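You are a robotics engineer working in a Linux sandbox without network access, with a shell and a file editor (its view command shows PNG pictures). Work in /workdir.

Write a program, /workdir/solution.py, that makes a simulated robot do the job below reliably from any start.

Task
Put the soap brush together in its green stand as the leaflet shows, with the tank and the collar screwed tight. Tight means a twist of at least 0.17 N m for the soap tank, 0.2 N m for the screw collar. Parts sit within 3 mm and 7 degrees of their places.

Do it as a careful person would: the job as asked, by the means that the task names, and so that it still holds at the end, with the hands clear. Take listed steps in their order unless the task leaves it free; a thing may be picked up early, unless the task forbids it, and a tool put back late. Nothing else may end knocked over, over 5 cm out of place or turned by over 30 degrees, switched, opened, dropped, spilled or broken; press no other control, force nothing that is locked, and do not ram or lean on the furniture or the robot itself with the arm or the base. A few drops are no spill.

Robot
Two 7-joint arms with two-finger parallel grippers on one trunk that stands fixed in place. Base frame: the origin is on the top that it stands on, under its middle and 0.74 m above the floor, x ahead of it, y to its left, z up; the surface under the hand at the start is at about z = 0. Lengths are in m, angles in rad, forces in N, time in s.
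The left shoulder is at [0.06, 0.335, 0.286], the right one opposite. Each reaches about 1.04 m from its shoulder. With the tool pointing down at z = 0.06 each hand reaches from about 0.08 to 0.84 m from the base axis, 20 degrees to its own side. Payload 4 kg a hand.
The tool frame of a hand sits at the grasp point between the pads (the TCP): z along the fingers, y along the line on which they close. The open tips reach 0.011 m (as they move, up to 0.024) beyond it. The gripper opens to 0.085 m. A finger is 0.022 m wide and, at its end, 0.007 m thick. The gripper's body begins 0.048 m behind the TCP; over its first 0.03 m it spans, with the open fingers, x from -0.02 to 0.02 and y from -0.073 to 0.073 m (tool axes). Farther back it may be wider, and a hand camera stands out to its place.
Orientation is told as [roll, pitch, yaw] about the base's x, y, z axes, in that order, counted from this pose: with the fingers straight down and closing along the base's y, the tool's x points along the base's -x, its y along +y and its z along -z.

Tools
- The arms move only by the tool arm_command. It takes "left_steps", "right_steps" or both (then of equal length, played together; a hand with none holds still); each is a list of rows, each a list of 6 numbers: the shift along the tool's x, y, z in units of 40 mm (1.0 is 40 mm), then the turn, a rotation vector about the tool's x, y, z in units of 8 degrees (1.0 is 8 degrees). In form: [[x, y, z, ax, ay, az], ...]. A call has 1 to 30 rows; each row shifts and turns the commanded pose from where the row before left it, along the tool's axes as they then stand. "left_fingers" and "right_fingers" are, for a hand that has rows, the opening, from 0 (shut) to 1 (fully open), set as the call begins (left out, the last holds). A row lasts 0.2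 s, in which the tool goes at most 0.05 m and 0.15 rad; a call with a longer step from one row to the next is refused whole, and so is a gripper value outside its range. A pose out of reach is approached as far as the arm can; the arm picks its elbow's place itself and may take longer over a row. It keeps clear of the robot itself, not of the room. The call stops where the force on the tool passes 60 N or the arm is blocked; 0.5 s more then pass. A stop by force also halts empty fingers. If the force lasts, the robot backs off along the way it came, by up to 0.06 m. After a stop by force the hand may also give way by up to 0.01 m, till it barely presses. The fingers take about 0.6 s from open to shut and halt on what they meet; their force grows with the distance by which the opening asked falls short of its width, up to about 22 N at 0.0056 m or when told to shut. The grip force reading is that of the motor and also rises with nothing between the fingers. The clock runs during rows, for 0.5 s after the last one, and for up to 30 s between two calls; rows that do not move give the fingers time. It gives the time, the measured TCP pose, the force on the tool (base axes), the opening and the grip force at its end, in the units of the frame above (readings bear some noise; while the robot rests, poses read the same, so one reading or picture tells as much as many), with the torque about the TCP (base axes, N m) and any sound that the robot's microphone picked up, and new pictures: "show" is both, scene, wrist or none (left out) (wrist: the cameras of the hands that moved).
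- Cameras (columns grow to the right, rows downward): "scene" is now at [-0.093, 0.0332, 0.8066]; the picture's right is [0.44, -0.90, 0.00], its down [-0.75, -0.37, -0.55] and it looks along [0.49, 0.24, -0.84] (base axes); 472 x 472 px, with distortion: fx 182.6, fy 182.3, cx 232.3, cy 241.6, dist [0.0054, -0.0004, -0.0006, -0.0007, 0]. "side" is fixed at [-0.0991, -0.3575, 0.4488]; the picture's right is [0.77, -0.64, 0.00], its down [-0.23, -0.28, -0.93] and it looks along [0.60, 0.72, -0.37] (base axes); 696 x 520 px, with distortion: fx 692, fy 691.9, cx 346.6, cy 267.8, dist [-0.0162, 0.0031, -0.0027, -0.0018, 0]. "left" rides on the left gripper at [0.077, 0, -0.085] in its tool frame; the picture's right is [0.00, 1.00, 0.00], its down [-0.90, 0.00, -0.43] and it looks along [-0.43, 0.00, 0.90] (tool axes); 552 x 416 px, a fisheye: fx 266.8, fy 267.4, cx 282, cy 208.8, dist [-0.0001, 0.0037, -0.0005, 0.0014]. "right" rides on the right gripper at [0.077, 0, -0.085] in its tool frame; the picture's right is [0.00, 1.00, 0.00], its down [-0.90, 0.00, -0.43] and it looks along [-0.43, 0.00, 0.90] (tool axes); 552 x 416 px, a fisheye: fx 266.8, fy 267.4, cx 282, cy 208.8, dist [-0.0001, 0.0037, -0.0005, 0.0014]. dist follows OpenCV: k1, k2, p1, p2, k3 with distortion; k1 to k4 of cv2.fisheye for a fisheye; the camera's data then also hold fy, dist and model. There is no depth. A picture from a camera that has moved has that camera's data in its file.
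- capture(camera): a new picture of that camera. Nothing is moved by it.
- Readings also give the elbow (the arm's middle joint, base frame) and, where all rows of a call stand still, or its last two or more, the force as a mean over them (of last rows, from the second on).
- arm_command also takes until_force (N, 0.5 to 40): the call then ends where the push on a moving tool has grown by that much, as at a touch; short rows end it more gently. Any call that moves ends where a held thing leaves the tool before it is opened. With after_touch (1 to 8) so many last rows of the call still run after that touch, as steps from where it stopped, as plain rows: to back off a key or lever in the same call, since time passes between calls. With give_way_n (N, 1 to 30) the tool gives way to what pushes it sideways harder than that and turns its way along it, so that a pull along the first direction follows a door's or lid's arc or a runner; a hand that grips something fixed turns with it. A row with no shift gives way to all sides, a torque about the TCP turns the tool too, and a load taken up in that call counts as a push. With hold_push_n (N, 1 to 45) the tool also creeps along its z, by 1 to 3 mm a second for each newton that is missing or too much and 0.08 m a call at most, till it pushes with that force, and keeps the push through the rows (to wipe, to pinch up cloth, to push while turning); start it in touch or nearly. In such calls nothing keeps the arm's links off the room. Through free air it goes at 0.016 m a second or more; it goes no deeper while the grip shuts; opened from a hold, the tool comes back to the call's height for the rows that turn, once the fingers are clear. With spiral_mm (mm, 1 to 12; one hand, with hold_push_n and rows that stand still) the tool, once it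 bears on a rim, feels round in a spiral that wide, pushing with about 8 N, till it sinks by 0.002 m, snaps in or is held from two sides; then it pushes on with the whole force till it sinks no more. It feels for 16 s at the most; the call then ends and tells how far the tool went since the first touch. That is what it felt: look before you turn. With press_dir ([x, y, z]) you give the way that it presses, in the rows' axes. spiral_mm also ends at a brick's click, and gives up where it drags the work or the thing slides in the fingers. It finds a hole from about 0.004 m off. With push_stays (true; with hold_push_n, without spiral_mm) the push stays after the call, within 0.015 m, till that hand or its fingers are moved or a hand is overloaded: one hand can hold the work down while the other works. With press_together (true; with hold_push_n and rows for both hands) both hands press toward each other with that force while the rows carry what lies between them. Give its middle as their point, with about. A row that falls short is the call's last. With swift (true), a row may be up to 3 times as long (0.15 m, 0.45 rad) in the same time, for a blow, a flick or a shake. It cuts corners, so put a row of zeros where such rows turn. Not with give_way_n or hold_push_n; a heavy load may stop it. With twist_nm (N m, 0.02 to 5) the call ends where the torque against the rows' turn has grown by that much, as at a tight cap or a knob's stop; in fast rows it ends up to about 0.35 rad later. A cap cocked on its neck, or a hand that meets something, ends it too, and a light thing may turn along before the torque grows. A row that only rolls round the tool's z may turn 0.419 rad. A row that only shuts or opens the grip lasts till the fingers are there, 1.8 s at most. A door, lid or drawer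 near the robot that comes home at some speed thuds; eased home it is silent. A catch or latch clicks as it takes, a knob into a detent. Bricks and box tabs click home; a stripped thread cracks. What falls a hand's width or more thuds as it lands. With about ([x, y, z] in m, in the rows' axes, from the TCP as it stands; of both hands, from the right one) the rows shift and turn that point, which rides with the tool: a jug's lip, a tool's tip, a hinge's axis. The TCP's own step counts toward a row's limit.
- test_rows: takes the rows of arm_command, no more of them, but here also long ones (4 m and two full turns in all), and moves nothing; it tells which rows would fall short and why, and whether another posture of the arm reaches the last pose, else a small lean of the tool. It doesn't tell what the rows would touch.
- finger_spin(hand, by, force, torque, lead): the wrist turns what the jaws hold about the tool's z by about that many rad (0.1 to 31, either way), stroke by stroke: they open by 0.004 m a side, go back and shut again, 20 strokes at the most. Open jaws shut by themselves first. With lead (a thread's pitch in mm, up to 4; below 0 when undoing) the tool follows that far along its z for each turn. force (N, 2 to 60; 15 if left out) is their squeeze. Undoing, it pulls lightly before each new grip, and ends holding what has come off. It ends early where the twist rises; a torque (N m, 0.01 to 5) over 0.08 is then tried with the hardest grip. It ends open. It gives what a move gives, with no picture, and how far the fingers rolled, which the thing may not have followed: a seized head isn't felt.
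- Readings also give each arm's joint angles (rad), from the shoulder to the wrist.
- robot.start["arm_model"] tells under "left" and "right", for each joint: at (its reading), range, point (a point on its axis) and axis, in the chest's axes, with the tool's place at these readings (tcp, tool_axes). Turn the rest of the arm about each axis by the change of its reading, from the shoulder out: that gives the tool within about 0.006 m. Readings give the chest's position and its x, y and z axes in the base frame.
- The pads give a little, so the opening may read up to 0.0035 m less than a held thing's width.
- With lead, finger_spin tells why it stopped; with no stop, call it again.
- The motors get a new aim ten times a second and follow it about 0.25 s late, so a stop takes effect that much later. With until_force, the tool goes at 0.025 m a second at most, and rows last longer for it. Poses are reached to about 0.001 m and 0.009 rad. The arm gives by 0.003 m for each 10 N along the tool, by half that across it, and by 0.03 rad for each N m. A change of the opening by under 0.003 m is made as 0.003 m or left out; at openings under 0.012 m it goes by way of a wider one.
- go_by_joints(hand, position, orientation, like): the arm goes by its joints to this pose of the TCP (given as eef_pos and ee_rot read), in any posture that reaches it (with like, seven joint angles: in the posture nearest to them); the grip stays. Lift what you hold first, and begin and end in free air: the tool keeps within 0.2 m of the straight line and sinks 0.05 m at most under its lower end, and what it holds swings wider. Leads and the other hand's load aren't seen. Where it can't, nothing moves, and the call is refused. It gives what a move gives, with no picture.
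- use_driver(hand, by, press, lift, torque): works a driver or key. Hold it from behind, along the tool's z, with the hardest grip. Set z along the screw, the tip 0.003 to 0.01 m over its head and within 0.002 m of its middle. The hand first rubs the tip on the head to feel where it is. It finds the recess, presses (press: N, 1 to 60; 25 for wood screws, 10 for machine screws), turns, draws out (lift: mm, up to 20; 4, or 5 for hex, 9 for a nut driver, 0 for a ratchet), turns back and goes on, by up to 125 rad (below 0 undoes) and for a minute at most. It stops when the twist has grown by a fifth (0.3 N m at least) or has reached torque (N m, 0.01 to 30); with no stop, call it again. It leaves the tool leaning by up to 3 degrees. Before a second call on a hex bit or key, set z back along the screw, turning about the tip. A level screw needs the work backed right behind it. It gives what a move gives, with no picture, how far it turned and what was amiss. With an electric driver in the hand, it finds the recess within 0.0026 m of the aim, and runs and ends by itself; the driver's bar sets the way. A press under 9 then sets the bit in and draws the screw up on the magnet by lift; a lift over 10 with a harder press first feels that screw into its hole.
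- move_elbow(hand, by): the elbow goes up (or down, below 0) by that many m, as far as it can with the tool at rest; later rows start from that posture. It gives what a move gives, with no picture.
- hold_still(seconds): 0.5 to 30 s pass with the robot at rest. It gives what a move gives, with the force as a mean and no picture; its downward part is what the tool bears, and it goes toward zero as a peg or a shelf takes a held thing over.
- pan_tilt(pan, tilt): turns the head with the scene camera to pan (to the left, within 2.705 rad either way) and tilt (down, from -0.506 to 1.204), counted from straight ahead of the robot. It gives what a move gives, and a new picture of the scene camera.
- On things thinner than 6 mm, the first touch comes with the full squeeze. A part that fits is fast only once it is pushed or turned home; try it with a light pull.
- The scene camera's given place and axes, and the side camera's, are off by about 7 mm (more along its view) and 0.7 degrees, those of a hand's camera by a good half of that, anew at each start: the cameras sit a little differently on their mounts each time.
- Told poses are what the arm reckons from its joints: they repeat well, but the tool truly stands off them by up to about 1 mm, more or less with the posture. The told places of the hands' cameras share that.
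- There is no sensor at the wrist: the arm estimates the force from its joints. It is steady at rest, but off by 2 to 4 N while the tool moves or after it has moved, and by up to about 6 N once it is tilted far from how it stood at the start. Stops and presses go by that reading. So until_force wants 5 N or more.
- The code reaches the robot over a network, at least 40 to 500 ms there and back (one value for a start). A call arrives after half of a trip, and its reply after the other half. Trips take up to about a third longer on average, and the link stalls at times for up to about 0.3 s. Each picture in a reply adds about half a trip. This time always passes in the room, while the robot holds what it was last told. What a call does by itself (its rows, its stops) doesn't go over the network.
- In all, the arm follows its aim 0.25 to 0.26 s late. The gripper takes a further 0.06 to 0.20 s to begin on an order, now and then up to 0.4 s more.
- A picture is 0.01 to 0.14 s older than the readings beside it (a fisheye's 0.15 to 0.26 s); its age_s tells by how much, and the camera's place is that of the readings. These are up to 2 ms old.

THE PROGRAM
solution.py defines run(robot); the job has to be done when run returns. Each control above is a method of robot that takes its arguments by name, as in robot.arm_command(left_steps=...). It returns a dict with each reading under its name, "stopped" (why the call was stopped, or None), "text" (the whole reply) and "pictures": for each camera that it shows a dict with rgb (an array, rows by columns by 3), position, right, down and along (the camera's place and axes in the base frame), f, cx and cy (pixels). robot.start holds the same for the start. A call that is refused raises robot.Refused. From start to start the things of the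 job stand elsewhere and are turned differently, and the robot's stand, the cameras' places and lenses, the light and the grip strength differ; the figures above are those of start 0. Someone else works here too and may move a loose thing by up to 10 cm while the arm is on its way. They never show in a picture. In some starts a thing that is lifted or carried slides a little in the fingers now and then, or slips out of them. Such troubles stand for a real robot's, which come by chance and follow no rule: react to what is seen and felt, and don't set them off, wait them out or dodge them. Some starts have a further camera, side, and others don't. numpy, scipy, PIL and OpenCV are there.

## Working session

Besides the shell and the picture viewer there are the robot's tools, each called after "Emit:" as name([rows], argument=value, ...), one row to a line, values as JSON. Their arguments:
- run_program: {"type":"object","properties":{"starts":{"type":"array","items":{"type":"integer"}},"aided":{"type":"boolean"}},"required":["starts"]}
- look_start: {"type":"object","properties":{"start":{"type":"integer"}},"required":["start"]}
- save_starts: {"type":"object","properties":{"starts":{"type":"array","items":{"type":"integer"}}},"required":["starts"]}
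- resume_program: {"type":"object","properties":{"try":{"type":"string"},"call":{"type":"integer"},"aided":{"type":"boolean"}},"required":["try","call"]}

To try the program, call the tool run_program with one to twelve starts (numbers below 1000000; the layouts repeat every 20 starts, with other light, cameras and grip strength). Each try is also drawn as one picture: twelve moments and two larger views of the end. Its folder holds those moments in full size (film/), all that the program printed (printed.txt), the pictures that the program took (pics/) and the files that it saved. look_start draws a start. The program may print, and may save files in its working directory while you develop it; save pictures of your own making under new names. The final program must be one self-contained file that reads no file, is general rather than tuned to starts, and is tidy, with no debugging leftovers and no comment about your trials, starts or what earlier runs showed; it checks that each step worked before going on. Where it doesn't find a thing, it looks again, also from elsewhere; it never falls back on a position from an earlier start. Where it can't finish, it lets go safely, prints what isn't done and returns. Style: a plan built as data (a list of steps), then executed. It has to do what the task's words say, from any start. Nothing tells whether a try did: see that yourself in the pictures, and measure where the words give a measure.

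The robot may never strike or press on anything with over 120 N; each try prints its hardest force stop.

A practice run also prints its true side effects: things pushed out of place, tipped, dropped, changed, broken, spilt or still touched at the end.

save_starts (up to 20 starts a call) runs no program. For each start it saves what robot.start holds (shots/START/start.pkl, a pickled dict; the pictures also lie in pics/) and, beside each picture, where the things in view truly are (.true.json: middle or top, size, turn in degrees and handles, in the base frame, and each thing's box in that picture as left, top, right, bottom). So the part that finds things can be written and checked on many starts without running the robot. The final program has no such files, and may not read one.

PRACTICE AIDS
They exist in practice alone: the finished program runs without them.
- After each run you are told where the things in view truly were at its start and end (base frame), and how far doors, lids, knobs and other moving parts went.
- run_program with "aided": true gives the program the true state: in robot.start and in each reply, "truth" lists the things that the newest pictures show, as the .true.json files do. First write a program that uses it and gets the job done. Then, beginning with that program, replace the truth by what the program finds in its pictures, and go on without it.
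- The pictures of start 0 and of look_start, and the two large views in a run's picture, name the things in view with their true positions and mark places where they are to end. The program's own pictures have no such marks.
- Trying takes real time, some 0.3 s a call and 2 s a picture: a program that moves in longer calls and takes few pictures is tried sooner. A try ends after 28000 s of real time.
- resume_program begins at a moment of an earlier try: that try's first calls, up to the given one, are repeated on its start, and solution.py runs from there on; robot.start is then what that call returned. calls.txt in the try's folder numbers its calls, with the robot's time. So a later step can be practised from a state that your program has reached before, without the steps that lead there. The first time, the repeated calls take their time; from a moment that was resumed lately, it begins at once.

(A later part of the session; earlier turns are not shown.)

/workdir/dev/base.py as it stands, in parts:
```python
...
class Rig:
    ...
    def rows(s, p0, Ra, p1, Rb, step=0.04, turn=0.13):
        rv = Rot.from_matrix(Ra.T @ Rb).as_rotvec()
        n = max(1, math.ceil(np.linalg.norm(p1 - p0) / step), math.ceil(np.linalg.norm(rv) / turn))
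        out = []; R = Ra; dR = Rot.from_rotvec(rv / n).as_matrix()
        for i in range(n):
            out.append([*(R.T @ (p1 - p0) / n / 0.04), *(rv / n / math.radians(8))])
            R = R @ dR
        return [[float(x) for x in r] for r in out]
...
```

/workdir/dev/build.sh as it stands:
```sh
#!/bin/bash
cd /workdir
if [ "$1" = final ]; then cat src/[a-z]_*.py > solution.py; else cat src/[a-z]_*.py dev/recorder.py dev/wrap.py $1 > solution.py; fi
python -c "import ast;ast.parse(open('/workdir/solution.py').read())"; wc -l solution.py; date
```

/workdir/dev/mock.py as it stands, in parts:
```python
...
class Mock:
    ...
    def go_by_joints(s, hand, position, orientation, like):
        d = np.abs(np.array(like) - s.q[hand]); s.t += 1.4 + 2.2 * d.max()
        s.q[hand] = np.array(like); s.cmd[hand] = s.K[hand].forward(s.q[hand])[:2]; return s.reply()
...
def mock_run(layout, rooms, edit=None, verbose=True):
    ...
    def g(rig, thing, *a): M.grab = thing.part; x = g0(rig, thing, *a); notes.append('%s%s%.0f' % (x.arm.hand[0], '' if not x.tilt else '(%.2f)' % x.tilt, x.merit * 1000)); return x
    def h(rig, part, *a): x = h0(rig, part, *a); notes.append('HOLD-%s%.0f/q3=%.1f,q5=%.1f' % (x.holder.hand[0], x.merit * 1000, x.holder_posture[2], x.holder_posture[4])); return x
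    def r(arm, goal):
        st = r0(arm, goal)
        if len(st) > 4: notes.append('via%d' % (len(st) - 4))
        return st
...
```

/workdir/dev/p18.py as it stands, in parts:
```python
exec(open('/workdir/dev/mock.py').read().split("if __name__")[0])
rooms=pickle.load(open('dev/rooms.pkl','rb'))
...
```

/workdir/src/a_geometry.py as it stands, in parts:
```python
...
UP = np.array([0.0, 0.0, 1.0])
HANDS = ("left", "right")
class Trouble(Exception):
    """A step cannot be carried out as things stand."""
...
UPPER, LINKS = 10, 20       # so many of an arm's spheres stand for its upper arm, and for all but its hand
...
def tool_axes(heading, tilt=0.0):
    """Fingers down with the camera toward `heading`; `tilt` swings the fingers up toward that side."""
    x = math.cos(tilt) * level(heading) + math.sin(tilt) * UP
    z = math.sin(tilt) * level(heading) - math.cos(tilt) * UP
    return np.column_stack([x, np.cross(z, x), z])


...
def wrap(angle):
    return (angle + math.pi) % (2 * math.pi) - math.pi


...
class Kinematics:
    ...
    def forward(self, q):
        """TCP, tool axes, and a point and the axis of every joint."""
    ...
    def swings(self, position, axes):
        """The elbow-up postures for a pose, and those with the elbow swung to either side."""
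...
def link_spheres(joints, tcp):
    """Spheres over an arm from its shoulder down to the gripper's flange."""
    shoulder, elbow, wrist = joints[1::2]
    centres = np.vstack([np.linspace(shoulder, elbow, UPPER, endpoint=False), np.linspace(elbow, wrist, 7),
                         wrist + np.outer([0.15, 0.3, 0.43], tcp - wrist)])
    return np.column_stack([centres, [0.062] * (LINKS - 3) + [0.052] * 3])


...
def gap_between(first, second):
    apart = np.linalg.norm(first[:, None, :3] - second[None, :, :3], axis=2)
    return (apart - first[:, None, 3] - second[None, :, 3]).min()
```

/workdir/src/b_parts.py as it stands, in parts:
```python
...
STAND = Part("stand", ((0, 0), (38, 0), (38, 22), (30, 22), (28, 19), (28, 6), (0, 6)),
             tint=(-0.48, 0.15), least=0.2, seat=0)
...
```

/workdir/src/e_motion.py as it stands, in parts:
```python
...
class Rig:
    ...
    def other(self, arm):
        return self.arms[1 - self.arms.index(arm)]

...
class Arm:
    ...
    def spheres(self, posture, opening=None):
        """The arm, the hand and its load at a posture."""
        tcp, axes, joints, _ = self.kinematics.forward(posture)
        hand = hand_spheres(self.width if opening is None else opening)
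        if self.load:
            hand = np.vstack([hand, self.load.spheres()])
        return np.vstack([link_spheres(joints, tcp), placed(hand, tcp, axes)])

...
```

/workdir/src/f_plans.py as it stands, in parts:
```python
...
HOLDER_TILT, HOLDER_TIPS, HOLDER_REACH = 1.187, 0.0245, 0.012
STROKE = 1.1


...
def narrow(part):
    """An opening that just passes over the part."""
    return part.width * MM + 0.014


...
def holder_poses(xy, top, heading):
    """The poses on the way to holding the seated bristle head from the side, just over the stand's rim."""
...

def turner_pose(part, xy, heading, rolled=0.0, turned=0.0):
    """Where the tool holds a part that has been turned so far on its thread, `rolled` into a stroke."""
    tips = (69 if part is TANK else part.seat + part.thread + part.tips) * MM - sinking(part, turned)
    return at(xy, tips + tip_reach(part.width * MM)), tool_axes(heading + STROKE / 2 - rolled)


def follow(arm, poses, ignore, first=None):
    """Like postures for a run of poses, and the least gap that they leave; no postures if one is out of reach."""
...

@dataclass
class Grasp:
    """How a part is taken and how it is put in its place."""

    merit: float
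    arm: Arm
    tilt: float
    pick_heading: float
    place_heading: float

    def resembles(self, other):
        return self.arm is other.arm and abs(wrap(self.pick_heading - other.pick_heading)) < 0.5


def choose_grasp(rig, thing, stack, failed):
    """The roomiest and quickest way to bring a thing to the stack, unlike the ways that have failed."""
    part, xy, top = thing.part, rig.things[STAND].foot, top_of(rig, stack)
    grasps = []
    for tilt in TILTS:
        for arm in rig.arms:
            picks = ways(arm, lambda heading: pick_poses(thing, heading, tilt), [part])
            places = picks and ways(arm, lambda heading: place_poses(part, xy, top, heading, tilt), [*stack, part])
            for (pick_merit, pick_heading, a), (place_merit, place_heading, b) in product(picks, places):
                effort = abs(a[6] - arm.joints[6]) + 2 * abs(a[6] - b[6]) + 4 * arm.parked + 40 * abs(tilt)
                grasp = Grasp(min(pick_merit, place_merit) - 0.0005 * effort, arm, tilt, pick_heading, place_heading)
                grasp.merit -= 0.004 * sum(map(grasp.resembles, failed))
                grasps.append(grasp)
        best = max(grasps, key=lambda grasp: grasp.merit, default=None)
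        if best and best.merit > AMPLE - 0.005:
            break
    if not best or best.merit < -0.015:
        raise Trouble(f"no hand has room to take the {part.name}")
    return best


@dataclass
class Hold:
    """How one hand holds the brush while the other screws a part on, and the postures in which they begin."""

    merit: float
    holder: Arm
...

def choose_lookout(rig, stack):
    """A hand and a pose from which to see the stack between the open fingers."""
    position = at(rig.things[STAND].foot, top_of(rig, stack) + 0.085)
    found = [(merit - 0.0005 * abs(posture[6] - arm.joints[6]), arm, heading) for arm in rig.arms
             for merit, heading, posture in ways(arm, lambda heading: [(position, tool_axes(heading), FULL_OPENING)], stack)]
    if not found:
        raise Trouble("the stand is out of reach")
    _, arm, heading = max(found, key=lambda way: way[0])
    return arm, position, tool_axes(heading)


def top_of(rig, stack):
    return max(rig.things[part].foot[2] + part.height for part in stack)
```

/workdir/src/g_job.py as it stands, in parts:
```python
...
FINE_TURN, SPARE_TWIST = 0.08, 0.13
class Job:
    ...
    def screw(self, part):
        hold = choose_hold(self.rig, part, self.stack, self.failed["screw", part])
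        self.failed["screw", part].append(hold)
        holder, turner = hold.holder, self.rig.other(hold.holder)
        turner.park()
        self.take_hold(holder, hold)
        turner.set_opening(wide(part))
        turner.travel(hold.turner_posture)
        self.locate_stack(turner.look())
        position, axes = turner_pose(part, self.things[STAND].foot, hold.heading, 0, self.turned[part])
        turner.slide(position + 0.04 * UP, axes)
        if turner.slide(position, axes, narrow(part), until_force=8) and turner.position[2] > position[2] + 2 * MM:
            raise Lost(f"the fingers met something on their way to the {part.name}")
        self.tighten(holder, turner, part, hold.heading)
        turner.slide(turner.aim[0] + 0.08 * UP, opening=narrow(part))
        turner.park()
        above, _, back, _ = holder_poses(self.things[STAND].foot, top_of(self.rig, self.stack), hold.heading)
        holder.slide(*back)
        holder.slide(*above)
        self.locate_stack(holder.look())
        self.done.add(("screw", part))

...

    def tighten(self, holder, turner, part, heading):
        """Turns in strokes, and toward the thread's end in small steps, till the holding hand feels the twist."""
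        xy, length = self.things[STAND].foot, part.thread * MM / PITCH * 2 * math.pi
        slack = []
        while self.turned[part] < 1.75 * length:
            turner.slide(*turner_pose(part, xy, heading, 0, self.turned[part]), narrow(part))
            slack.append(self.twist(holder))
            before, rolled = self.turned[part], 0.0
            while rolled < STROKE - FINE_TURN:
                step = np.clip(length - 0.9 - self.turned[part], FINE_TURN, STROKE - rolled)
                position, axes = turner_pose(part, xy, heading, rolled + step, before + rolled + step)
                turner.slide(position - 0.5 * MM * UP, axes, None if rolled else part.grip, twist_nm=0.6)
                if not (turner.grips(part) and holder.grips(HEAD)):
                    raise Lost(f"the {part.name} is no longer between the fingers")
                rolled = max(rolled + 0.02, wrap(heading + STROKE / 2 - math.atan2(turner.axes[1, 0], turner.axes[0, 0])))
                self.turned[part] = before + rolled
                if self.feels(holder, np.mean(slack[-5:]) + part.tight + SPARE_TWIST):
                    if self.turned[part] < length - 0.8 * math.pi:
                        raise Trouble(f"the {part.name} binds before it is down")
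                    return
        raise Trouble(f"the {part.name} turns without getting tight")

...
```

```bash
cd /workdir && python - <<'E'
p='src/f_plans.py'; s=open(p).read()
s=s.replace('''STROKE = 1.1
''','''STROKES = ((0.55, 1.1), (0.6, 0.55), (-0.05, 0.55))     # where a stroke begins, from the holder's heading, and its length
''')
s=s.replace('''def turner_pose(part, xy, heading, rolled=0.0, turned=0.0):
    """Where the tool holds a part that has been turned so far on its thread, `rolled` into a stroke."""''','''def turner_pose(part, xy, heading, turned=0.0):
    """Where the tool holds a part that has been turned so far on its thread."""''')
s=s.replace("tool_axes(heading + STROKE / 2 - rolled)","tool_axes(heading)")
old=s[s.index('@dataclass\nclass Hold'):s.index('def choose_lookout')]
new='''@dataclass
class Hold:
    """How one hand holds the brush while the other screws a part on, and the postures in which they begin."""

    merit: float
    holder: Arm
    heading: float
    holder_posture: np.ndarray
    turner_heading: float
    turner_posture: np.ndarray
    stroke: float

    def resembles(self, other):
        return self.holder is other.holder and abs(wrap(self.heading - other.heading)) < 0.3


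def choose_hold(rig, part, stack, failed):
    """The roomiest way for both hands to screw a part on, unlike the ways that have failed."""
    xy, top = rig.things[STAND].foot, top_of(rig, stack)
    holds = []
    for holder, heading in product(rig.arms, np.arange(36) * math.pi / 18):
        turner = rig.other(holder)
        for lead, stroke in STROKES:
            poses = [(*turner_pose(part, xy, heading + lead - stroke * share), narrow(part)) for share in (0, 0.5, 1)]
            turning, turner_gap = follow(turner, [(poses[0][0] + 0.08 * UP, *poses[0][1:]), *poses], stack)
            if turning:
                break
        poses = holder_poses(xy, top, heading)
        for first in holder.kinematics.swings(*poses[0][:2]) if turning else ():
            holding, holder_gap = follow(holder, poses, stack, first)
            if holding:
                between = min(arms_gap(holder.spheres(holding[-1]), turner.spheres(q)) for q in turning)
                merit = min(turner_gap, holder_gap, between - 0.01, 0.03) + 0.01 * (stroke - 1)
                merit += 0.03 * min(0.2, *map(holder.kinematics.margin, holding))
                merit -= 0.005 * abs(first[2]) + 0.004 * abs(first[4])
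                holds.append(Hold(merit, holder, heading, first, heading + lead, turning[0], stroke))
                holds[-1].merit -= 0.006 * sum(map(holds[-1].resembles, failed))
    best = max(holds, key=lambda hold: hold.merit, default=None)
    if not best or best.merit < -0.03:
        raise Trouble("the hands have no room to hold and turn the brush")
    return best


def arms_gap(first, second):
    """The least gap between the spheres of two arms, but for that from hand to hand."""
    return min(gap_between(first[:LINKS], second), gap_between(first, second[:LINKS]))


'''
s=s.replace(old,new)
open(p,'w').write(s)
p='src/g_job.py'; s=open(p).read()
s=s.replace("turner_pose(part, self.things[STAND].foot, hold.heading, 0, self.turned[part])","turner_pose(part, self.things[STAND].foot, hold.turner_heading, self.turned[part])")
s=s.replace("self.tighten(holder, turner, part, hold.heading)","self.tighten(part, hold)")
s=s.replace("def tighten(self, holder, turner, part, heading):","def tighten(self, part, hold):")
s=s.replace('''        xy, length = self.things[STAND].foot, part.thread''','''        holder, turner, heading = hold.holder, self.rig.other(hold.holder), hold.turner_heading
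        xy, length = self.things[STAND].foot, part.thread''')
s=s.replace("turner_pose(part, xy, heading, 0, self.turned[part])","turner_pose(part, xy, heading, self.turned[part])")
s=s.replace("rolled < STROKE - FINE_TURN","rolled < hold.stroke - FINE_TURN").replace("FINE_TURN, STROKE - rolled)","FINE_TURN, hold.stroke - rolled)")
s=s.replace("turner_pose(part, xy, heading, rolled + step, before + rolled + step)","turner_pose(part, xy, heading - rolled - step, before + rolled + step)")
s=s.replace("wrap(heading + STROKE / 2 - math","wrap(heading - math")
open(p,'w').write(s)
p='dev/mock.py'; s=open(p).read()
s=s.replace("""        d = np.abs(np.array(like) - s.q[hand]);""","""        o = [h for h in HANDS if h != hand][0]; sp = lambda h, q: link_spheres(s.K[h].forward(q)[2], s.K[h].forward(q)[0])
        g = min(gap_between(sp(hand, q), sp(o, s.q[o])) for q in np.linspace(s.q[hand], like, 6))
        if g < 0.005: print('close arms', hand, round(g, 3))
        d = np.abs(np.array(like) - s.q[hand]);""")
s=s.replace("q5=%.1f' % (x.holder.hand[0], x.merit * 1000, x.holder_posture[2], x.holder_posture[4])","q5=%.1f,s%.1f' % (x.holder.hand[0], x.merit * 1000, x.holder_posture[2], x.holder_posture[4], x.stroke)")
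s=s.replace("if len(st) > 4: notes.append('via%d' % (len(st) - 4))","if len(st) > 5: notes.append('hops%d' % len(st))")
open(p,'w').write(s)
E
(python dev/mock.py dev/rooms.pkl $(seq 0 2 19) > /tmp/m0 2>&1 & python dev/mock.py dev/rooms.pkl $(seq 1 2 19) > /tmp/m1 2>&1; wait); cat /tmp/m0 /tmp/m1 | grep -v "^The brush"; sed -n '/== tighten/,/== pick/p' runs/029_start21/log.txt | grep -v "^[0-9]* t[0-9]* go_" | tail -42 | cut -c1-170 | head -60
```

```text
0 t=609 calls 239 pics 44 cpu 4 r(0.20)11 l15 l(0.20)12 l17 l17 HOLD-r34/q3=0.0,q5=0.1,s1.1 hops6 l15 hops6 l17 HOLD-r37/q3=0.0,q5=0.1,s1.1 hops6 hops6
2 t=683 calls 284 pics 44 cpu 8 r15 r18 r17 r18 r18 HOLD-l19/q3=0.0,q5=2.6,s0.6 hops6 r16 hops7 r17 HOLD-l19/q3=0.0,q5=2.6,s0.6 hops6 hops7
4 t=647 calls 256 pics 44 cpu 5 l17 r16 r17 r17 r18 HOLD-l23/q3=0.3,q5=0.5,s1.1 l17 l16 HOLD-r27/q3=0.0,q5=-1.1,s0.6
6 t=564 calls 223 pics 44 cpu 5 l17 l(-0.20)12 l17 l18 r15 HOLD-r37/q3=0.0,q5=-0.1,s1.1 hops6 r18 r18 HOLD-r37/q3=0.0,q5=-0.1,s1.1 hops6 hops6
8 t=694 calls 272 pics 44 cpu 9 r(0.35)8 r18 r(0.20)13 r(0.35)11 r18 HOLD-l21/q3=0.0,q5=2.6,s0.6 hops9 r15 hops7 r17 HOLD-l20/q3=-0.3,q5=2.8,s1.1 hops9 hops7
10 t=612 calls 232 pics 44 cpu 5 l16 l17 l16 l17 l17 HOLD-r24/q3=0.0,q5=-0.7,s1.1 hops7 hops7 r18 r17 HOLD-l24/q3=-0.3,q5=-0.4,s1.1
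12 t=655 calls 264 pics 44 cpu 5 r16 r18 r17 r16 r18 HOLD-r26/q3=0.0,q5=-1.3,s0.6 r(-0.20)13 r17 HOLD-l27/q3=-0.6,q5=-0.5,s0.6
14 t=677 calls 267 pics 44 cpu 3 r15 r16 r16 r18 r17 HOLD-l18/q3=-0.3,q5=-0.4,s0.6 r16 r17 HOLD-l28/q3=-0.3,q5=-0.4,s0.6
16 t=554 calls 220 pics 44 cpu 5 l17 l17 l17 l18 l18 HOLD-r36/q3=0.0,q5=-0.2,s1.1 hops6 r18 r17 HOLD-r36/q3=0.0,q5=-0.2,s1.1 hops6 hops6
18 t=612 calls 238 pics 44 cpu 5 l16 l16 l17 l17 l17 HOLD-r32/q3=0.0,q5=-0.7,s1.1 hops7 hops7 r17 r17 HOLD-l34/q3=-0.3,q5=-0.2,s1.1 hops6
1 t=550 calls 217 pics 44 cpu 4 l17 l16 l17 l18 l18 HOLD-l28/q3=0.0,q5=0.8,s1.1 l16 l17 HOLD-l34/q3=0.0,q5=0.8,s1.1
3 t=564 calls 224 pics 44 cpu 5 l17 l17 l17 r16 r18 HOLD-r32/q3=0.0,q5=-0.6,s1.1 hops6 r18 hops6 r17 HOLD-r32/q3=0.0,q5=-0.6,s1.1 hops6 hops7
5 t=583 calls 223 pics 44 cpu 5 l17 r16 r18 r(-0.20)11 r17 HOLD-l34/q3=-0.6,q5=-0.0,s1.1 l17 l17 HOLD-l33/q3=-0.6,q5=-0.0,s1.1
7 t=608 calls 233 pics 44 cpu 5 l17 l16 l17 l17 l17 HOLD-r34/q3=-0.3,q5=-0.4,s1.1 hops7 hops7 r18 r18 HOLD-l34/q3=-0.3,q5=-0.3,s1.1
9 t=594 calls 233 pics 44 cpu 4 l17 l18 r(0.20)12 r(0.20)14 l16 HOLD-r35/q3=0.0,q5=-0.4,s1.1 hops6 l16 hops6 l17 HOLD-r37/q3=0.0,q5=-0.1,s1.1
11 t=720 calls 290 pics 44 cpu 8 r15 r17 r16 r17 r17 HOLD-l3/q3=0.0,q5=2.7,s0.6 hops9 r15 hops7 r17 HOLD-l1/q3=0.0,q5=2.7,s0.6 hops11 hops6
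13 t=576 calls 226 pics 44 cpu 3 l17 l(0.20)13 l17 l18 l17 HOLD-r35/q3=0.0,q5=-0.3,s1.1 hops6 l16 hops6 l18 HOLD-r35/q3=0.0,q5=-0.3,s1.1 hops6 hops6
15 t=579 calls 226 pics 44 cpu 5 r16 r17 r(-0.20)12 r18 r17 HOLD-r34/q3=0.3,q5=0.5,s1.1 r18 r18 HOLD-r34/q3=0.3,q5=0.5,s1.1 hops6
17 t=600 calls 233 pics 44 cpu 5 r14 r17 r17 r17 r17 HOLD-r20/q3=0.0,q5=0.6,s1.1 hops7 r17 hops8 r16 HOLD-r21/q3=0.0,q5=0.6,s1.1 hops9
19 t=590 calls 225 pics 44 cpu 4 r16 r16 r18 r17 r18 HOLD-l28/q3=-0.6,q5=-0.0,s1.1 l17 l17 HOLD-r37/q3=0.0,q5=0.0,s1.1 hops6 hops6
  # twist -0.17 [0, 0, 0, 0, 0, 705, 0, 696]
286 t542 arm r 1 nm=0.6 355.3 29.4 108.9 r 0.0 -0.002 -1.871 F 0.5 -0.7 3.2 Tz -0.2 w 0.0432 30.1 q3 0.017   valve(356,30,46,-86,0) collar(356,30,86,-51,0)
  # twist -0.15 [0, 0, 0, 0, 0, 705, 0, 701]
287 t543 arm r 1 nm=0.6 355.3 29.4 108.9 r 0.0 -0.002 -1.946 F -1.0 -1.1 3.4 Tz -0.19 w 0.0432 29.6 q3 0.037   collar(356,30,86,-55,0)
  # twist -0.16 [0, 0, 0, 0, 0, 705, 0, 705]
288 t544 arm r 1 nm=0.6 355.1 29.4 108.9 r -0.002 -0.002 -2.021 F -1.8 0.3 3.5 Tz -0.06 w 0.0432 29.6 q3 0.056   valve(356,30,47,-86,0) collar(356,30,86,-59,0)
  # twist -0.19 [0, 0, 0, 0, 0, 705, 0, 709]
289 t545 arm r 1 nm=0.6 355.0 29.3 108.9 r -0.002 -0.002 -2.101 F -0.4 0.0 0.7 Tz 0.01 w 0.0432 29.8 q3 0.077   collar(356,30,86,-64,0)
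  # twist -0.19 [0, 0, 0, 0, 0, 705, 0, 714]
290 t546 arm r 1 nm=0.6 355.0 29.3 108.8 r -0.002 -0.002 -2.176 F -3.5 1.7 1.6 Tz -0.13 w 0.0432 29.3 q3 0.094   valve(356,30,47,-87,0) collar(356,30,86,-68,0)
  # twist -0.14 [0, 0, 0, 0, 0, 705, 0, 718]
291 t547 arm r 1 nm=0.6 354.8 29.3 108.8 r -0.002 0.0 -2.25 F -2.9 1.4 1.7 Tz -0.03 w 0.0432 29.6 q3 0.115   piston(355,30,80,20,0) collar(356,30,86,-72,0)
  # twist -0.06 [0, 0, 0, 0, 0, 705, 0, 723]
292 t548 arm r 1 nm=0.6 354.8 29.4 108.8 r -0.002 0.0 -2.319 F -1.9 -0.3 1.6 Tz 0.2 w 0.0432 29.5 q3 0.133   button(356,29,96,-60,0) tank(356,30,60,89,0) collar(356,30,86
  # twist 0.02 [0, 0, 0, 0, 0, 705, 0, 727]
293 t549 arm r 1 nm=0.6 355.0 29.5 108.8 r -0.002 -0.002 -2.393 F -1.4 -0.1 0.2 Tz -0.04 w 0.0432 30.0 q3 0.152   spring(355,30,63,-20,0) piston(356,30,80,20,0) button(35
  # twist 0.03 [0, 0, 0, 0, 0, 705, 0, 731]
294 t550 arm r 1 nm=0.6 354.9 29.5 108.8 r -0.001 -0.002 -2.466 F 0.2 0.1 1.7 Tz -0.08 w 0.0432 29.4 q3 0.169   head(356,30,25,115,0) button(356,29,96,-66,0) tank(356,30,
  # twist 0.09 [0, 0, 0, 0, 0, 705, 0, 735]
295 t551 arm r 1 nm=0.6 354.7 29.6 108.7 r 0.0 -0.002 -2.54 F -0.7 0.1 1.1 Tz 0.08 w 0.0432 29.4 q3 0.188   button(356,29,96,-70,0) tank(356,30,60,80,0) collar(356,30,86,
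  # twist 0.12 [0, 0, 0, 0, 0, 705, 0, 739]
296 t552 hol r 0 seconds=0.5 354.7 29.5 108.7 r 0.0 -0.002 -2.541 F -0.8 0.1 1.0 Tz 0.02 w 0.0432 30.1 q3 0.188   head(356,30,25,116,0)
  # twist 0.05 [0, 0, 0, 0, 0, 705, 0, 739]
297 t553 arm r 1 nm=0.6 354.9 29.7 108.7 r -0.002 -0.004 -2.611 F -3.9 0.3 2.1 Tz 0.07 w 0.0432 29.8 q3 0.208   head(356,30,25,115,0) button(356,29,96,-74,0) tank(356,30,
  # twist 0.12 [0, 0, 0, 0, 0, 705, 0, 743]
298 t554 hol r 0 seconds=0.5 354.9 29.6 108.7 r 0.0 -0.002 -2.615 F -3.2 0.4 1.7 Tz -0.01 w 0.0432 29.5 q3 0.208   
  # twist 0.09 [0, 0, 0, 0, 0, 705, 0, 743]
299 t555 arm r 1 nm=0.6 354.8 29.8 108.7 r 0.0 -0.002 -2.675 F -2.0 0.8 2.7 Tz 0.12 w 0.0432 29.3 q3 0.223   button(356,29,96,-76,0) tank(356,30,60,74,0) collar(356,30,86
  # twist 0.23 [0, 0, 0, 0, 0, 705, 0, 747]
300 t556 hol r 0 seconds=0.5 354.7 29.7 108.7 r 0.0 -0.002 -2.683 F -1.9 0.6 2.5 Tz 0.06 w 0.0432 29.9 q3 0.227   
  # twist 0.18 [0, 0, 0, 0, 0, 705, 0, 747]
301 t557 hol r 0 seconds=0.5 354.7 29.7 108.7 r 0.0 -0.002 -2.684 F -1.9 0.5 2.5 Tz -0.01 w 0.0432 29.6 q3 0.227   tank(356,30,60,75,0)
  # twist 0.11 [0, 0, 0, 0, 0, 705, 0, 747]
302 t559 arm r 4 fingers=0.676 355.2 29.3 189.2 r 0.0 0.0 -2.695 F -1.4 0.8 1.0 Tz -0.13 w 0.0576 0.0 q3 0.246   head(356,30,25,116,0) valve(355,30,47,-86,0) spring(355,2
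307 t568 arm l 2 fingers=1 340.4 11.8 42.9 r -0.007 1.183 -2.278 F -1.9 -0.8 1.2 Tz 0.0 w 0.0852 0.1 q3 0.038   valve(356,30,47,-87,0)
308 t570 arm l 4 fingers=1 340.8 12.3 159.5 r -0.009 1.18 -2.279 F -2.9 -3.7 0.2 Tz 0.1 w 0.0852 0.0 q3 0.035   
309 PIC left tighten screw collar wall 1060 
  # fit_stacked screw collar [-0.5 -0.1 -1. ] 0.91 0.63
== let_go 
310 t571 arm l 1 force=20 340.7 12.0 170.2 r -0.009 1.183 -2.279 F -3.1 -3.1 -1.3 Tz 0.04 w 0.0852 0.1 q3 0.038   
PRINT The brush is put together and screwed tight.
PRINT t=581 wall=1072
```

```bash
cd /workdir && cat > dev/tw.py <<'E'
import re,sys
for run in sys.argv[1:]:
    L=open(f'/workdir/runs/{run}/log.txt').read().split('\n'); yaw={}; rows=[]; on=False
    for l in L+['== end']:
        for n,x in re.findall(r'(\w+)\(([-\d,.]+)\)',l):
            v=x.split(',')
            if len(v)==5: yaw[n]=float(v[3])
        if l.startswith('=='):
            if on and rows:
                import numpy as np
                sl=np.median([r[0] for r in rows[:-10]] or [0])
                print(run,name,'slack %.2f'%sl,' '.join('%d:%.2f(t%d c%d)'%(r[1],r[0]-sl,r[2],r[3]) for r in rows[-16:]))
            on='tighten' in l; name=l.split()[-1]; rows=[]
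        m=re.match(r'  # twist (\S+) \[(.*)\]',l)
        if m and on:
            t=[int(x) for x in m.group(2).split(',')]
            rows.append((float(m.group(1)),t[7] if name=='collar' else t[5],(yaw['head']-yaw['tank'])%360,(yaw['tank']-yaw['collar'])%360))
E
python dev/tw.py 029_start21
```

```text
029_start21 tank slack -0.14 568:-0.03(t247 c299) 568:-0.05(t247 c299) 631:0.03(t311 c235) 631:0.00(t311 c235) 669:0.06(t348 c198) 673:0.06(t353 c193) 678:0.07(t357 c189) 682:0.04(t2 c184) 687:0.07(t7 c179) 691:0.05(t11 c175) 691:0.00(t11 c175) 696:0.19(t16 c170) 701:0.23(t20 c166) 705:0.27(t25 c161) 705:0.27(t25 c161) 705:0.29(t25 c161)
029_start21 collar slack -0.19 701:0.04(t25 c142) 705:0.03(t25 c146) 709:0.00(t25 c150) 714:0.00(t25 c155) 718:0.05(t25 c159) 723:0.13(t25 c163) 727:0.21(t27 c165) 731:0.22(t30 c167) 735:0.28(t32 c168) 739:0.31(t35 c169) 739:0.24(t36 c169) 743:0.31(t39 c169) 743:0.28(t39 c169) 747:0.42(t41 c171) 747:0.37(t41 c171) 747:0.30(t40 c172)
```

```bash
cd /workdir && dev/build.sh
```

```text
1502 solution.py
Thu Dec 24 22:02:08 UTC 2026
```

Emit:
run_program(starts=[42,51,48,54,52,57], aided=true)

```text
start 42: the program ran to its end; ended at 628 s after 341 calls; force stops 0; side effects: none; picture: runs/030_start42/film.png
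truly, at the start (base frame, m): brush stand middle [0.22, 0.286, 0.011], turned 130.0 degrees; bristle head middle [0.313, 0.113, 0.019], turned 70.0 degrees; soap valve middle [0.326, 0.222, 0.013], turned 168.0 degrees; pump spring middle [0.458, 0.253, 0.013], turned 158.0 degrees; pump piston middle [0.358, 0.029, 0.014], turned 142.0 degrees; pump button middle [0.228, 0.046, 0.01], turned 50.0 degrees; soap tank middle [0.418, 0.144, 0.026], turned -173.0 degrees; screw collar middle [0.245, -0.106, 0.007], turned -90.0 degrees; garlic dip middle [0.494, 0.545, 0.024], turned -90.0 degrees; olive slice middle [0.411, 0.51, 0.021], turned -90.0 degrees; pesto dip middle [0.534, 0.475, 0.024], turned -90.0 degrees; serving board middle [0.429, 0.51, 0.005], turned -90.0 degrees; salami slice middle [0.329, 0.51, 0.021], turned -90.0 degrees; caddy divider middle [0.328, -0.193, 0.081], turned 0.0 degrees; leaflet middle [0.633, 0.115, 0.133], turned -90.0 degrees; plate hoop middle [0.328, -0.223, 0.052], turned -90.0 degrees
truly, at the end (base frame, m): brush stand middle [0.219, 0.286, 0.011], turned 130.0 degrees; bristle head middle [0.218, 0.285, 0.025], turned 83.0 degrees; soap valve middle [0.218, 0.285, 0.047], turned 171.0 degrees; pump spring middle [0.218, 0.285, 0.063], turned 168.0 degrees; pump piston middle [0.218, 0.285, 0.08], turned 170.0 degrees; pump button middle [0.218, 0.285, 0.096], turned 4.0 degrees; soap tank middle [0.218, 0.285, 0.06], turned -145.0 degrees; screw collar middle [0.218, 0.285, 0.086], turned -129.0 degrees; plate hoop middle [0.328, -0.373, 0.052], turned -90.0 degrees; plate hoop middle [0.328, -0.343, 0.052], turned -90.0 degrees; plate hoop middle [0.328, -0.313, 0.052], turned -90.0 degrees; plate hoop middle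 [0.328, -0.283, 0.052], turned -90.0 degrees; salami slice middle [0.329, 0.51, 0.021], turned -90.0 degrees; drainer base middle [0.373, -0.575, 0.016], turned -90.0 degrees; olive slice middle [0.411, 0.51, 0.021], turned -90.0 degrees; long rail middle [0.226, -0.41, 0.005], turned -90.0 degrees
341 The brush is put together and screwed tight.
341 t=628 wall=1184

start 51: the program ran to its end; ended at 733 s after 402 calls; force stops 0; side effects: none; picture: runs/030_start51/film.png
truly, at the start (base frame, m): brush stand middle [0.186, 0.262, 0.011], turned -2.0 degrees; bristle head middle [0.352, 0.142, 0.019], turned 164.0 degrees; soap valve middle [0.324, 0.269, 0.013], turned -87.0 degrees; pump spring middle [0.505, 0.048, 0.013], turned 150.0 degrees; pump piston middle [0.394, 0.067, 0.014], turned -107.0 degrees; pump button middle [0.273, -0.024, 0.01], turned -122.0 degrees; soap tank middle [0.18, 0.042, 0.026], turned 142.0 degrees; screw collar middle [0.463, 0.238, 0.007], turned -36.0 degrees; garlic dip middle [0.494, 0.545, 0.024], turned -90.0 degrees; olive slice middle [0.411, 0.51, 0.021], turned -90.0 degrees; serving board middle [0.429, 0.51, 0.005], turned -90.0 degrees; salami slice middle [0.329, 0.51, 0.021], turned -90.0 degrees; pesto dip middle [0.534, 0.475, 0.024], turned -90.0 degrees; leaflet middle [0.676, 0.82, 0.145], turned -90.0 degrees; caddy divider middle [0.328, -0.193, 0.081], turned 0.0 degrees; leaflet middle [0.637, 0.11, 0.133], turned -90.0 degrees
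truly, at the end (base frame, m): brush stand middle [0.187, 0.263, 0.011], turned -2.0 degrees; bristle head middle [0.186, 0.264, 0.025], turned -167.0 degrees; soap valve middle [0.186, 0.265, 0.047], turned -75.0 degrees; pump spring middle [0.186, 0.265, 0.063], turned 170.0 degrees; pump piston middle [0.186, 0.264, 0.08], turned -71.0 degrees; pump button middle [0.186, 0.263, 0.096], turned -111.0 degrees; soap tank middle [0.186, 0.264, 0.06], turned 141.0 degrees; screw collar middle [0.186, 0.264, 0.086], turned -36.0 degrees; plate hoop middle [0.328, -0.373, 0.052], turned -90.0 degrees; plate hoop middle [0.328, -0.343, 0.052], turned -90.0 degrees; plate hoop middle [0.328, -0.313, 0.052], turned -90.0 degrees; plate hoop middle [0.328, -0.283, 0.052], turned -90.0 degrees; salami slice middle [0.329, 0.51, 0.021], turned -90.0 degrees; drainer base middle [0.373, -0.575, 0.016], turned -90.0 degrees; olive slice middle [0.411, 0.51, 0.021], turned -90.0 degrees; long rail middle [0.226, -0.41, 0.005], turned -90.0 degrees
84 Setback: the right arm was stopped (right hand): the held thing left the tool; the commanded pose is now the measured one.
402 The brush is put together and screwed tight.
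402 t=733 wall=1300

start 48: the program ran to its end; ended at 732 s after 400 calls; force stops 0; side effects: none; picture: runs/030_start48/film.png
truly, at the start (base frame, m): brush stand middle [0.163, 0.209, 0.011], turned -77.0 degrees; bristle head middle [0.371, 0.43, 0.019], turned -171.0 degrees; soap valve middle [0.364, 0.199, 0.013], turned 85.0 degrees; pump spring middle [0.467, 0.287, 0.013], turned 158.0 degrees; pump piston middle [0.433, 0.375, 0.014], turned 70.0 degrees; pump button middle [0.19, 0.106, 0.01], turned -101.0 degrees; soap tank middle [0.326, 0.063, 0.026], turned 82.0 degrees; screw collar middle [0.443, 0.142, 0.007], turned 162.0 degrees; pesto dip middle [0.534, 0.575, 0.024], turned -90.0 degrees; garlic dip middle [0.494, 0.645, 0.024], turned -90.0 degrees; olive slice middle [0.411, 0.61, 0.021], turned -90.0 degrees; serving board middle [0.429, 0.61, 0.005], turned -90.0 degrees; caddy divider middle [0.328, -0.093, 0.081], turned 0.0 degrees; salami slice middle [0.329, 0.61, 0.021], turned -90.0 degrees; plate hoop middle [0.328, -0.123, 0.052], turned -90.0 degrees; plate hoop middle [0.328, -0.153, 0.052], turned -90.0 degrees
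truly, at the end (base frame, m): brush stand middle [0.163, 0.209, 0.011], turned -77.0 degrees; bristle head middle [0.163, 0.21, 0.025], turned -162.0 degrees; soap valve middle [0.163, 0.21, 0.047], turned 98.0 degrees; pump spring middle [0.162, 0.21, 0.063], turned -174.0 degrees; pump piston middle [0.163, 0.21, 0.08], turned 129.0 degrees; pump button middle [0.163, 0.21, 0.096], turned -103.0 degrees; soap tank middle [0.163, 0.21, 0.06], turned 108.0 degrees; screw collar middle [0.163, 0.21, 0.086], turned -173.0 degrees; salami slice middle [0.329, 0.61, 0.021], turned -90.0 degrees; olive slice middle [0.411, 0.61, 0.021], turned -90.0 degrees; drainer base middle [0.373, -0.475, 0.016], turned -90.0 degrees; plate hoop middle [0.328, -0.273, 0.052], turned -90.0 degrees; serving board middle [0.429, 0.61, 0.005], turned -90.0 degrees; garlic dip middle [0.494, 0.645, 0.024], turned -90.0 degrees; plate hoop middle [0.328, -0.243, 0.052], turned -90.0 degrees; pesto dip middle [0.534, 0.575, 0.024], turned -90.0 degrees
91 Setback: the right arm was stopped (right hand): the held thing left the tool; the commanded pose is now the measured one.
289 Setback: the screw collar has slid in the fingers.
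400 The brush is put together and screwed tight.
400 t=732 wall=1230

start 54: the program ran to its end; ended at 768 s after 377 calls; force stops 0; side effects: none; picture: runs/030_start54/film.png
truly, at the start (base frame, m): brush stand middle [0.217, 0.182, 0.011], turned -4.0 degrees; bristle head middle [0.231, 0.081, 0.019], turned -161.0 degrees; soap valve middle [0.443, 0.158, 0.013], turned -15.0 degrees; pump spring middle [0.299, 0.255, 0.013], turned 177.0 degrees; pump piston middle [0.337, -0.033, 0.014], turned -105.0 degrees; pump button middle [0.3, 0.203, 0.01], turned 115.0 degrees; soap tank middle [0.402, 0.092, 0.026], turned -11.0 degrees; screw collar middle [0.216, -0.107, 0.007], turned 157.0 degrees; pesto dip middle [0.484, 0.475, 0.024], turned -90.0 degrees; caddy divider middle [0.278, -0.193, 0.081], turned 0.0 degrees; garlic dip middle [0.444, 0.545, 0.024], turned -90.0 degrees; olive slice middle [0.361, 0.51, 0.021], turned -90.0 degrees; plate hoop middle [0.278, -0.223, 0.052], turned -90.0 degrees; serving board middle [0.379, 0.51, 0.005], turned -90.0 degrees; plate hoop middle [0.278, -0.253, 0.052], turned -90.0 degrees; salami slice middle [0.279, 0.51, 0.021], turned -90.0 degrees
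truly, at the end (base frame, m): brush stand middle [0.216, 0.183, 0.011], turned -4.0 degrees; bristle head middle [0.216, 0.184, 0.025], turned -162.0 degrees; soap valve middle [0.216, 0.185, 0.047], turned -3.0 degrees; pump spring middle [0.215, 0.185, 0.063], turned 176.0 degrees; pump piston middle [0.215, 0.185, 0.08], turned -76.0 degrees; pump button middle [0.216, 0.184, 0.096], turned 114.0 degrees; soap tank middle [0.216, 0.184, 0.06], turned 3.0 degrees; screw collar middle [0.216, 0.184, 0.086], turned 141.0 degrees; plate hoop middle [0.278, -0.373, 0.052], turned -90.0 degrees; plate hoop middle [0.278, -0.343, 0.052], turned -90.0 degrees; plate hoop middle [0.278, -0.313, 0.052], turned -90.0 degrees; plate hoop middle [0.278, -0.283, 0.052], turned -90.0 degrees; drainer base middle [0.323, -0.575, 0.016], turned -90.0 degrees; garlic dip middle [0.444, 0.545, 0.024], turned -90.0 degrees; olive slice middle [0.361, 0.51, 0.021], turned -90.0 degrees; salami slice middle [0.279, 0.51, 0.021], turned -90.0 degrees
223 Setback: the right arm was stopped (right hand): the held thing left the tool; the commanded pose is now the measured one.
377 The brush is put together and screwed tight.
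377 t=768 wall=1367

start 52: the program ran to its end; ended at 563 s after 321 calls; force stops 0; side effects: none; picture: runs/030_start52/film.png
truly, at the start (base frame, m): brush stand middle [0.244, 0.165, 0.011], turned 25.0 degrees; bristle head middle [0.316, 0.287, 0.019], turned 166.0 degrees; soap valve middle [0.248, 0.356, 0.013], turned 57.0 degrees; pump spring middle [0.383, 0.276, 0.013], turned 40.0 degrees; pump piston middle [0.429, 0.277, 0.014], turned -151.0 degrees; pump button middle [0.085, 0.22, 0.01], turned -93.0 degrees; soap tank middle [0.331, 0.041, 0.026], turned 174.0 degrees; screw collar middle [0.359, -0.033, 0.007], turned -17.0 degrees; caddy divider middle [0.278, -0.093, 0.081], turned 0.0 degrees; garlic dip middle [0.444, 0.645, 0.024], turned -90.0 degrees; olive slice middle [0.361, 0.61, 0.021], turned -90.0 degrees; pesto dip middle [0.484, 0.575, 0.024], turned -90.0 degrees; serving board middle [0.379, 0.61, 0.005], turned -90.0 degrees; plate hoop middle [0.278, -0.123, 0.052], turned -90.0 degrees; salami slice middle [0.279, 0.61, 0.021], turned -90.0 degrees; plate hoop middle [0.278, -0.153, 0.052], turned -90.0 degrees
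truly, at the end (base frame, m): brush stand middle [0.244, 0.166, 0.011], turned 25.0 degrees; bristle head middle [0.243, 0.166, 0.025], turned 165.0 degrees; soap valve middle [0.243, 0.165, 0.047], turned 55.0 degrees; pump spring middle [0.243, 0.166, 0.063], turned 53.0 degrees; pump piston middle [0.243, 0.166, 0.08], turned -153.0 degrees; pump button middle [0.243, 0.166, 0.096], turned -119.0 degrees; soap tank middle [0.243, 0.166, 0.06], turned -173.0 degrees; screw collar middle [0.243, 0.166, 0.086], turned -24.0 degrees; olive slice middle [0.361, 0.61, 0.021], turned -90.0 degrees; salami slice middle [0.279, 0.61, 0.021], turned -90.0 degrees; drainer base middle [0.323, -0.475, 0.016], turned -90.0 degrees; garlic dip middle [0.444, 0.645, 0.024], turned -90.0 degrees; serving board middle [0.379, 0.61, 0.005], turned -90.0 degrees; plate hoop middle [0.278, -0.273, 0.052], turned -90.0 degrees; pesto dip middle [0.484, 0.575, 0.024], turned -90.0 degrees; leaflet middle [0.587, -0.475, 0.133], turned -90.0 degrees
321 The brush is put together and screwed tight.
321 t=563 wall=995

start 57: the program ran to its end; ended at 1354 s after 642 calls; force stops 0; side effects: none; picture: runs/030_start57/film.png
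truly, at the start (base frame, m): brush stand middle [0.462, 0.207, 0.011], turned -2.0 degrees; bristle head middle [0.275, 0.308, 0.019], turned 91.0 degrees; soap valve middle [0.329, 0.091, 0.013], turned 39.0 degrees; pump spring middle [0.275, 0.015, 0.013], turned 145.0 degrees; pump piston middle [0.411, 0.077, 0.014], turned 50.0 degrees; pump button middle [0.339, -0.124, 0.01], turned 47.0 degrees; soap tank middle [0.398, -0.01, 0.026], turned -85.0 degrees; screw collar middle [0.483, 0.121, 0.007], turned -79.0 degrees; leaflet middle [0.637, 0.11, 0.133], turned -90.0 degrees; caddy divider middle [0.328, -0.193, 0.081], turned 0.0 degrees; pesto dip middle [0.534, 0.475, 0.024], turned -90.0 degrees; plate hoop middle [0.328, -0.223, 0.052], turned -90.0 degrees; olive slice middle [0.411, 0.51, 0.021], turned -90.0 degrees; short rail middle [0.51, -0.285, 0.005], turned -90.0 degrees; plate hoop middle [0.328, -0.253, 0.052], turned -90.0 degrees; serving board middle [0.429, 0.51, 0.005], turned -90.0 degrees
truly, at the end (base frame, m): brush stand middle [0.462, 0.207, 0.011], turned -2.0 degrees; bristle head middle [0.463, 0.206, 0.025], turned 77.0 degrees; soap valve middle [0.463, 0.206, 0.047], turned 40.0 degrees; pump spring middle [0.459, 0.145, 0.006], turned 129.0 degrees; pump piston middle [0.411, 0.077, 0.014], turned 50.0 degrees; pump button middle [0.339, -0.124, 0.01], turned 47.0 degrees; soap tank middle [0.398, -0.01, 0.026], turned -85.0 degrees; screw collar middle [0.483, 0.121, 0.007], turned -79.0 degrees; plate hoop middle [0.328, -0.373, 0.052], turned -90.0 degrees; plate hoop middle [0.328, -0.343, 0.052], turned -90.0 degrees; plate hoop middle [0.328, -0.313, 0.052], turned -90.0 degrees; plate hoop middle [0.328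, -0.283, 0.052], turned -90.0 degrees; salami slice middle [0.329, 0.51, 0.021], turned -90.0 degrees; drainer base middle [0.373, -0.575, 0.016], turned -90.0 degrees; olive slice middle [0.411, 0.51, 0.021], turned -90.0 degrees; plate hoop middle [0.328, -0.253, 0.052], turned -90.0 degrees
79 Setback: the pump spring has slid in the fingers.
103 Setback: the left arm was stopped (left hand): the held thing left the tool; the commanded pose is now the measured one.
198 Setback: the fingers did not close on the pump spring.
296 Setback: the fingers did not close on the pump spring.
362 Setback: the pump spring is not where it stood.
456 Setback: the pump spring is not where it stood.
551 Setback: the pump spring is not where it stood.
642 Not done: fit the pump spring, fit the pump piston, fit the soap tank, screw the soap tank, fit the pump button, fit the screw collar, screw the screw collar.
642 t=1354 wall=1394
```

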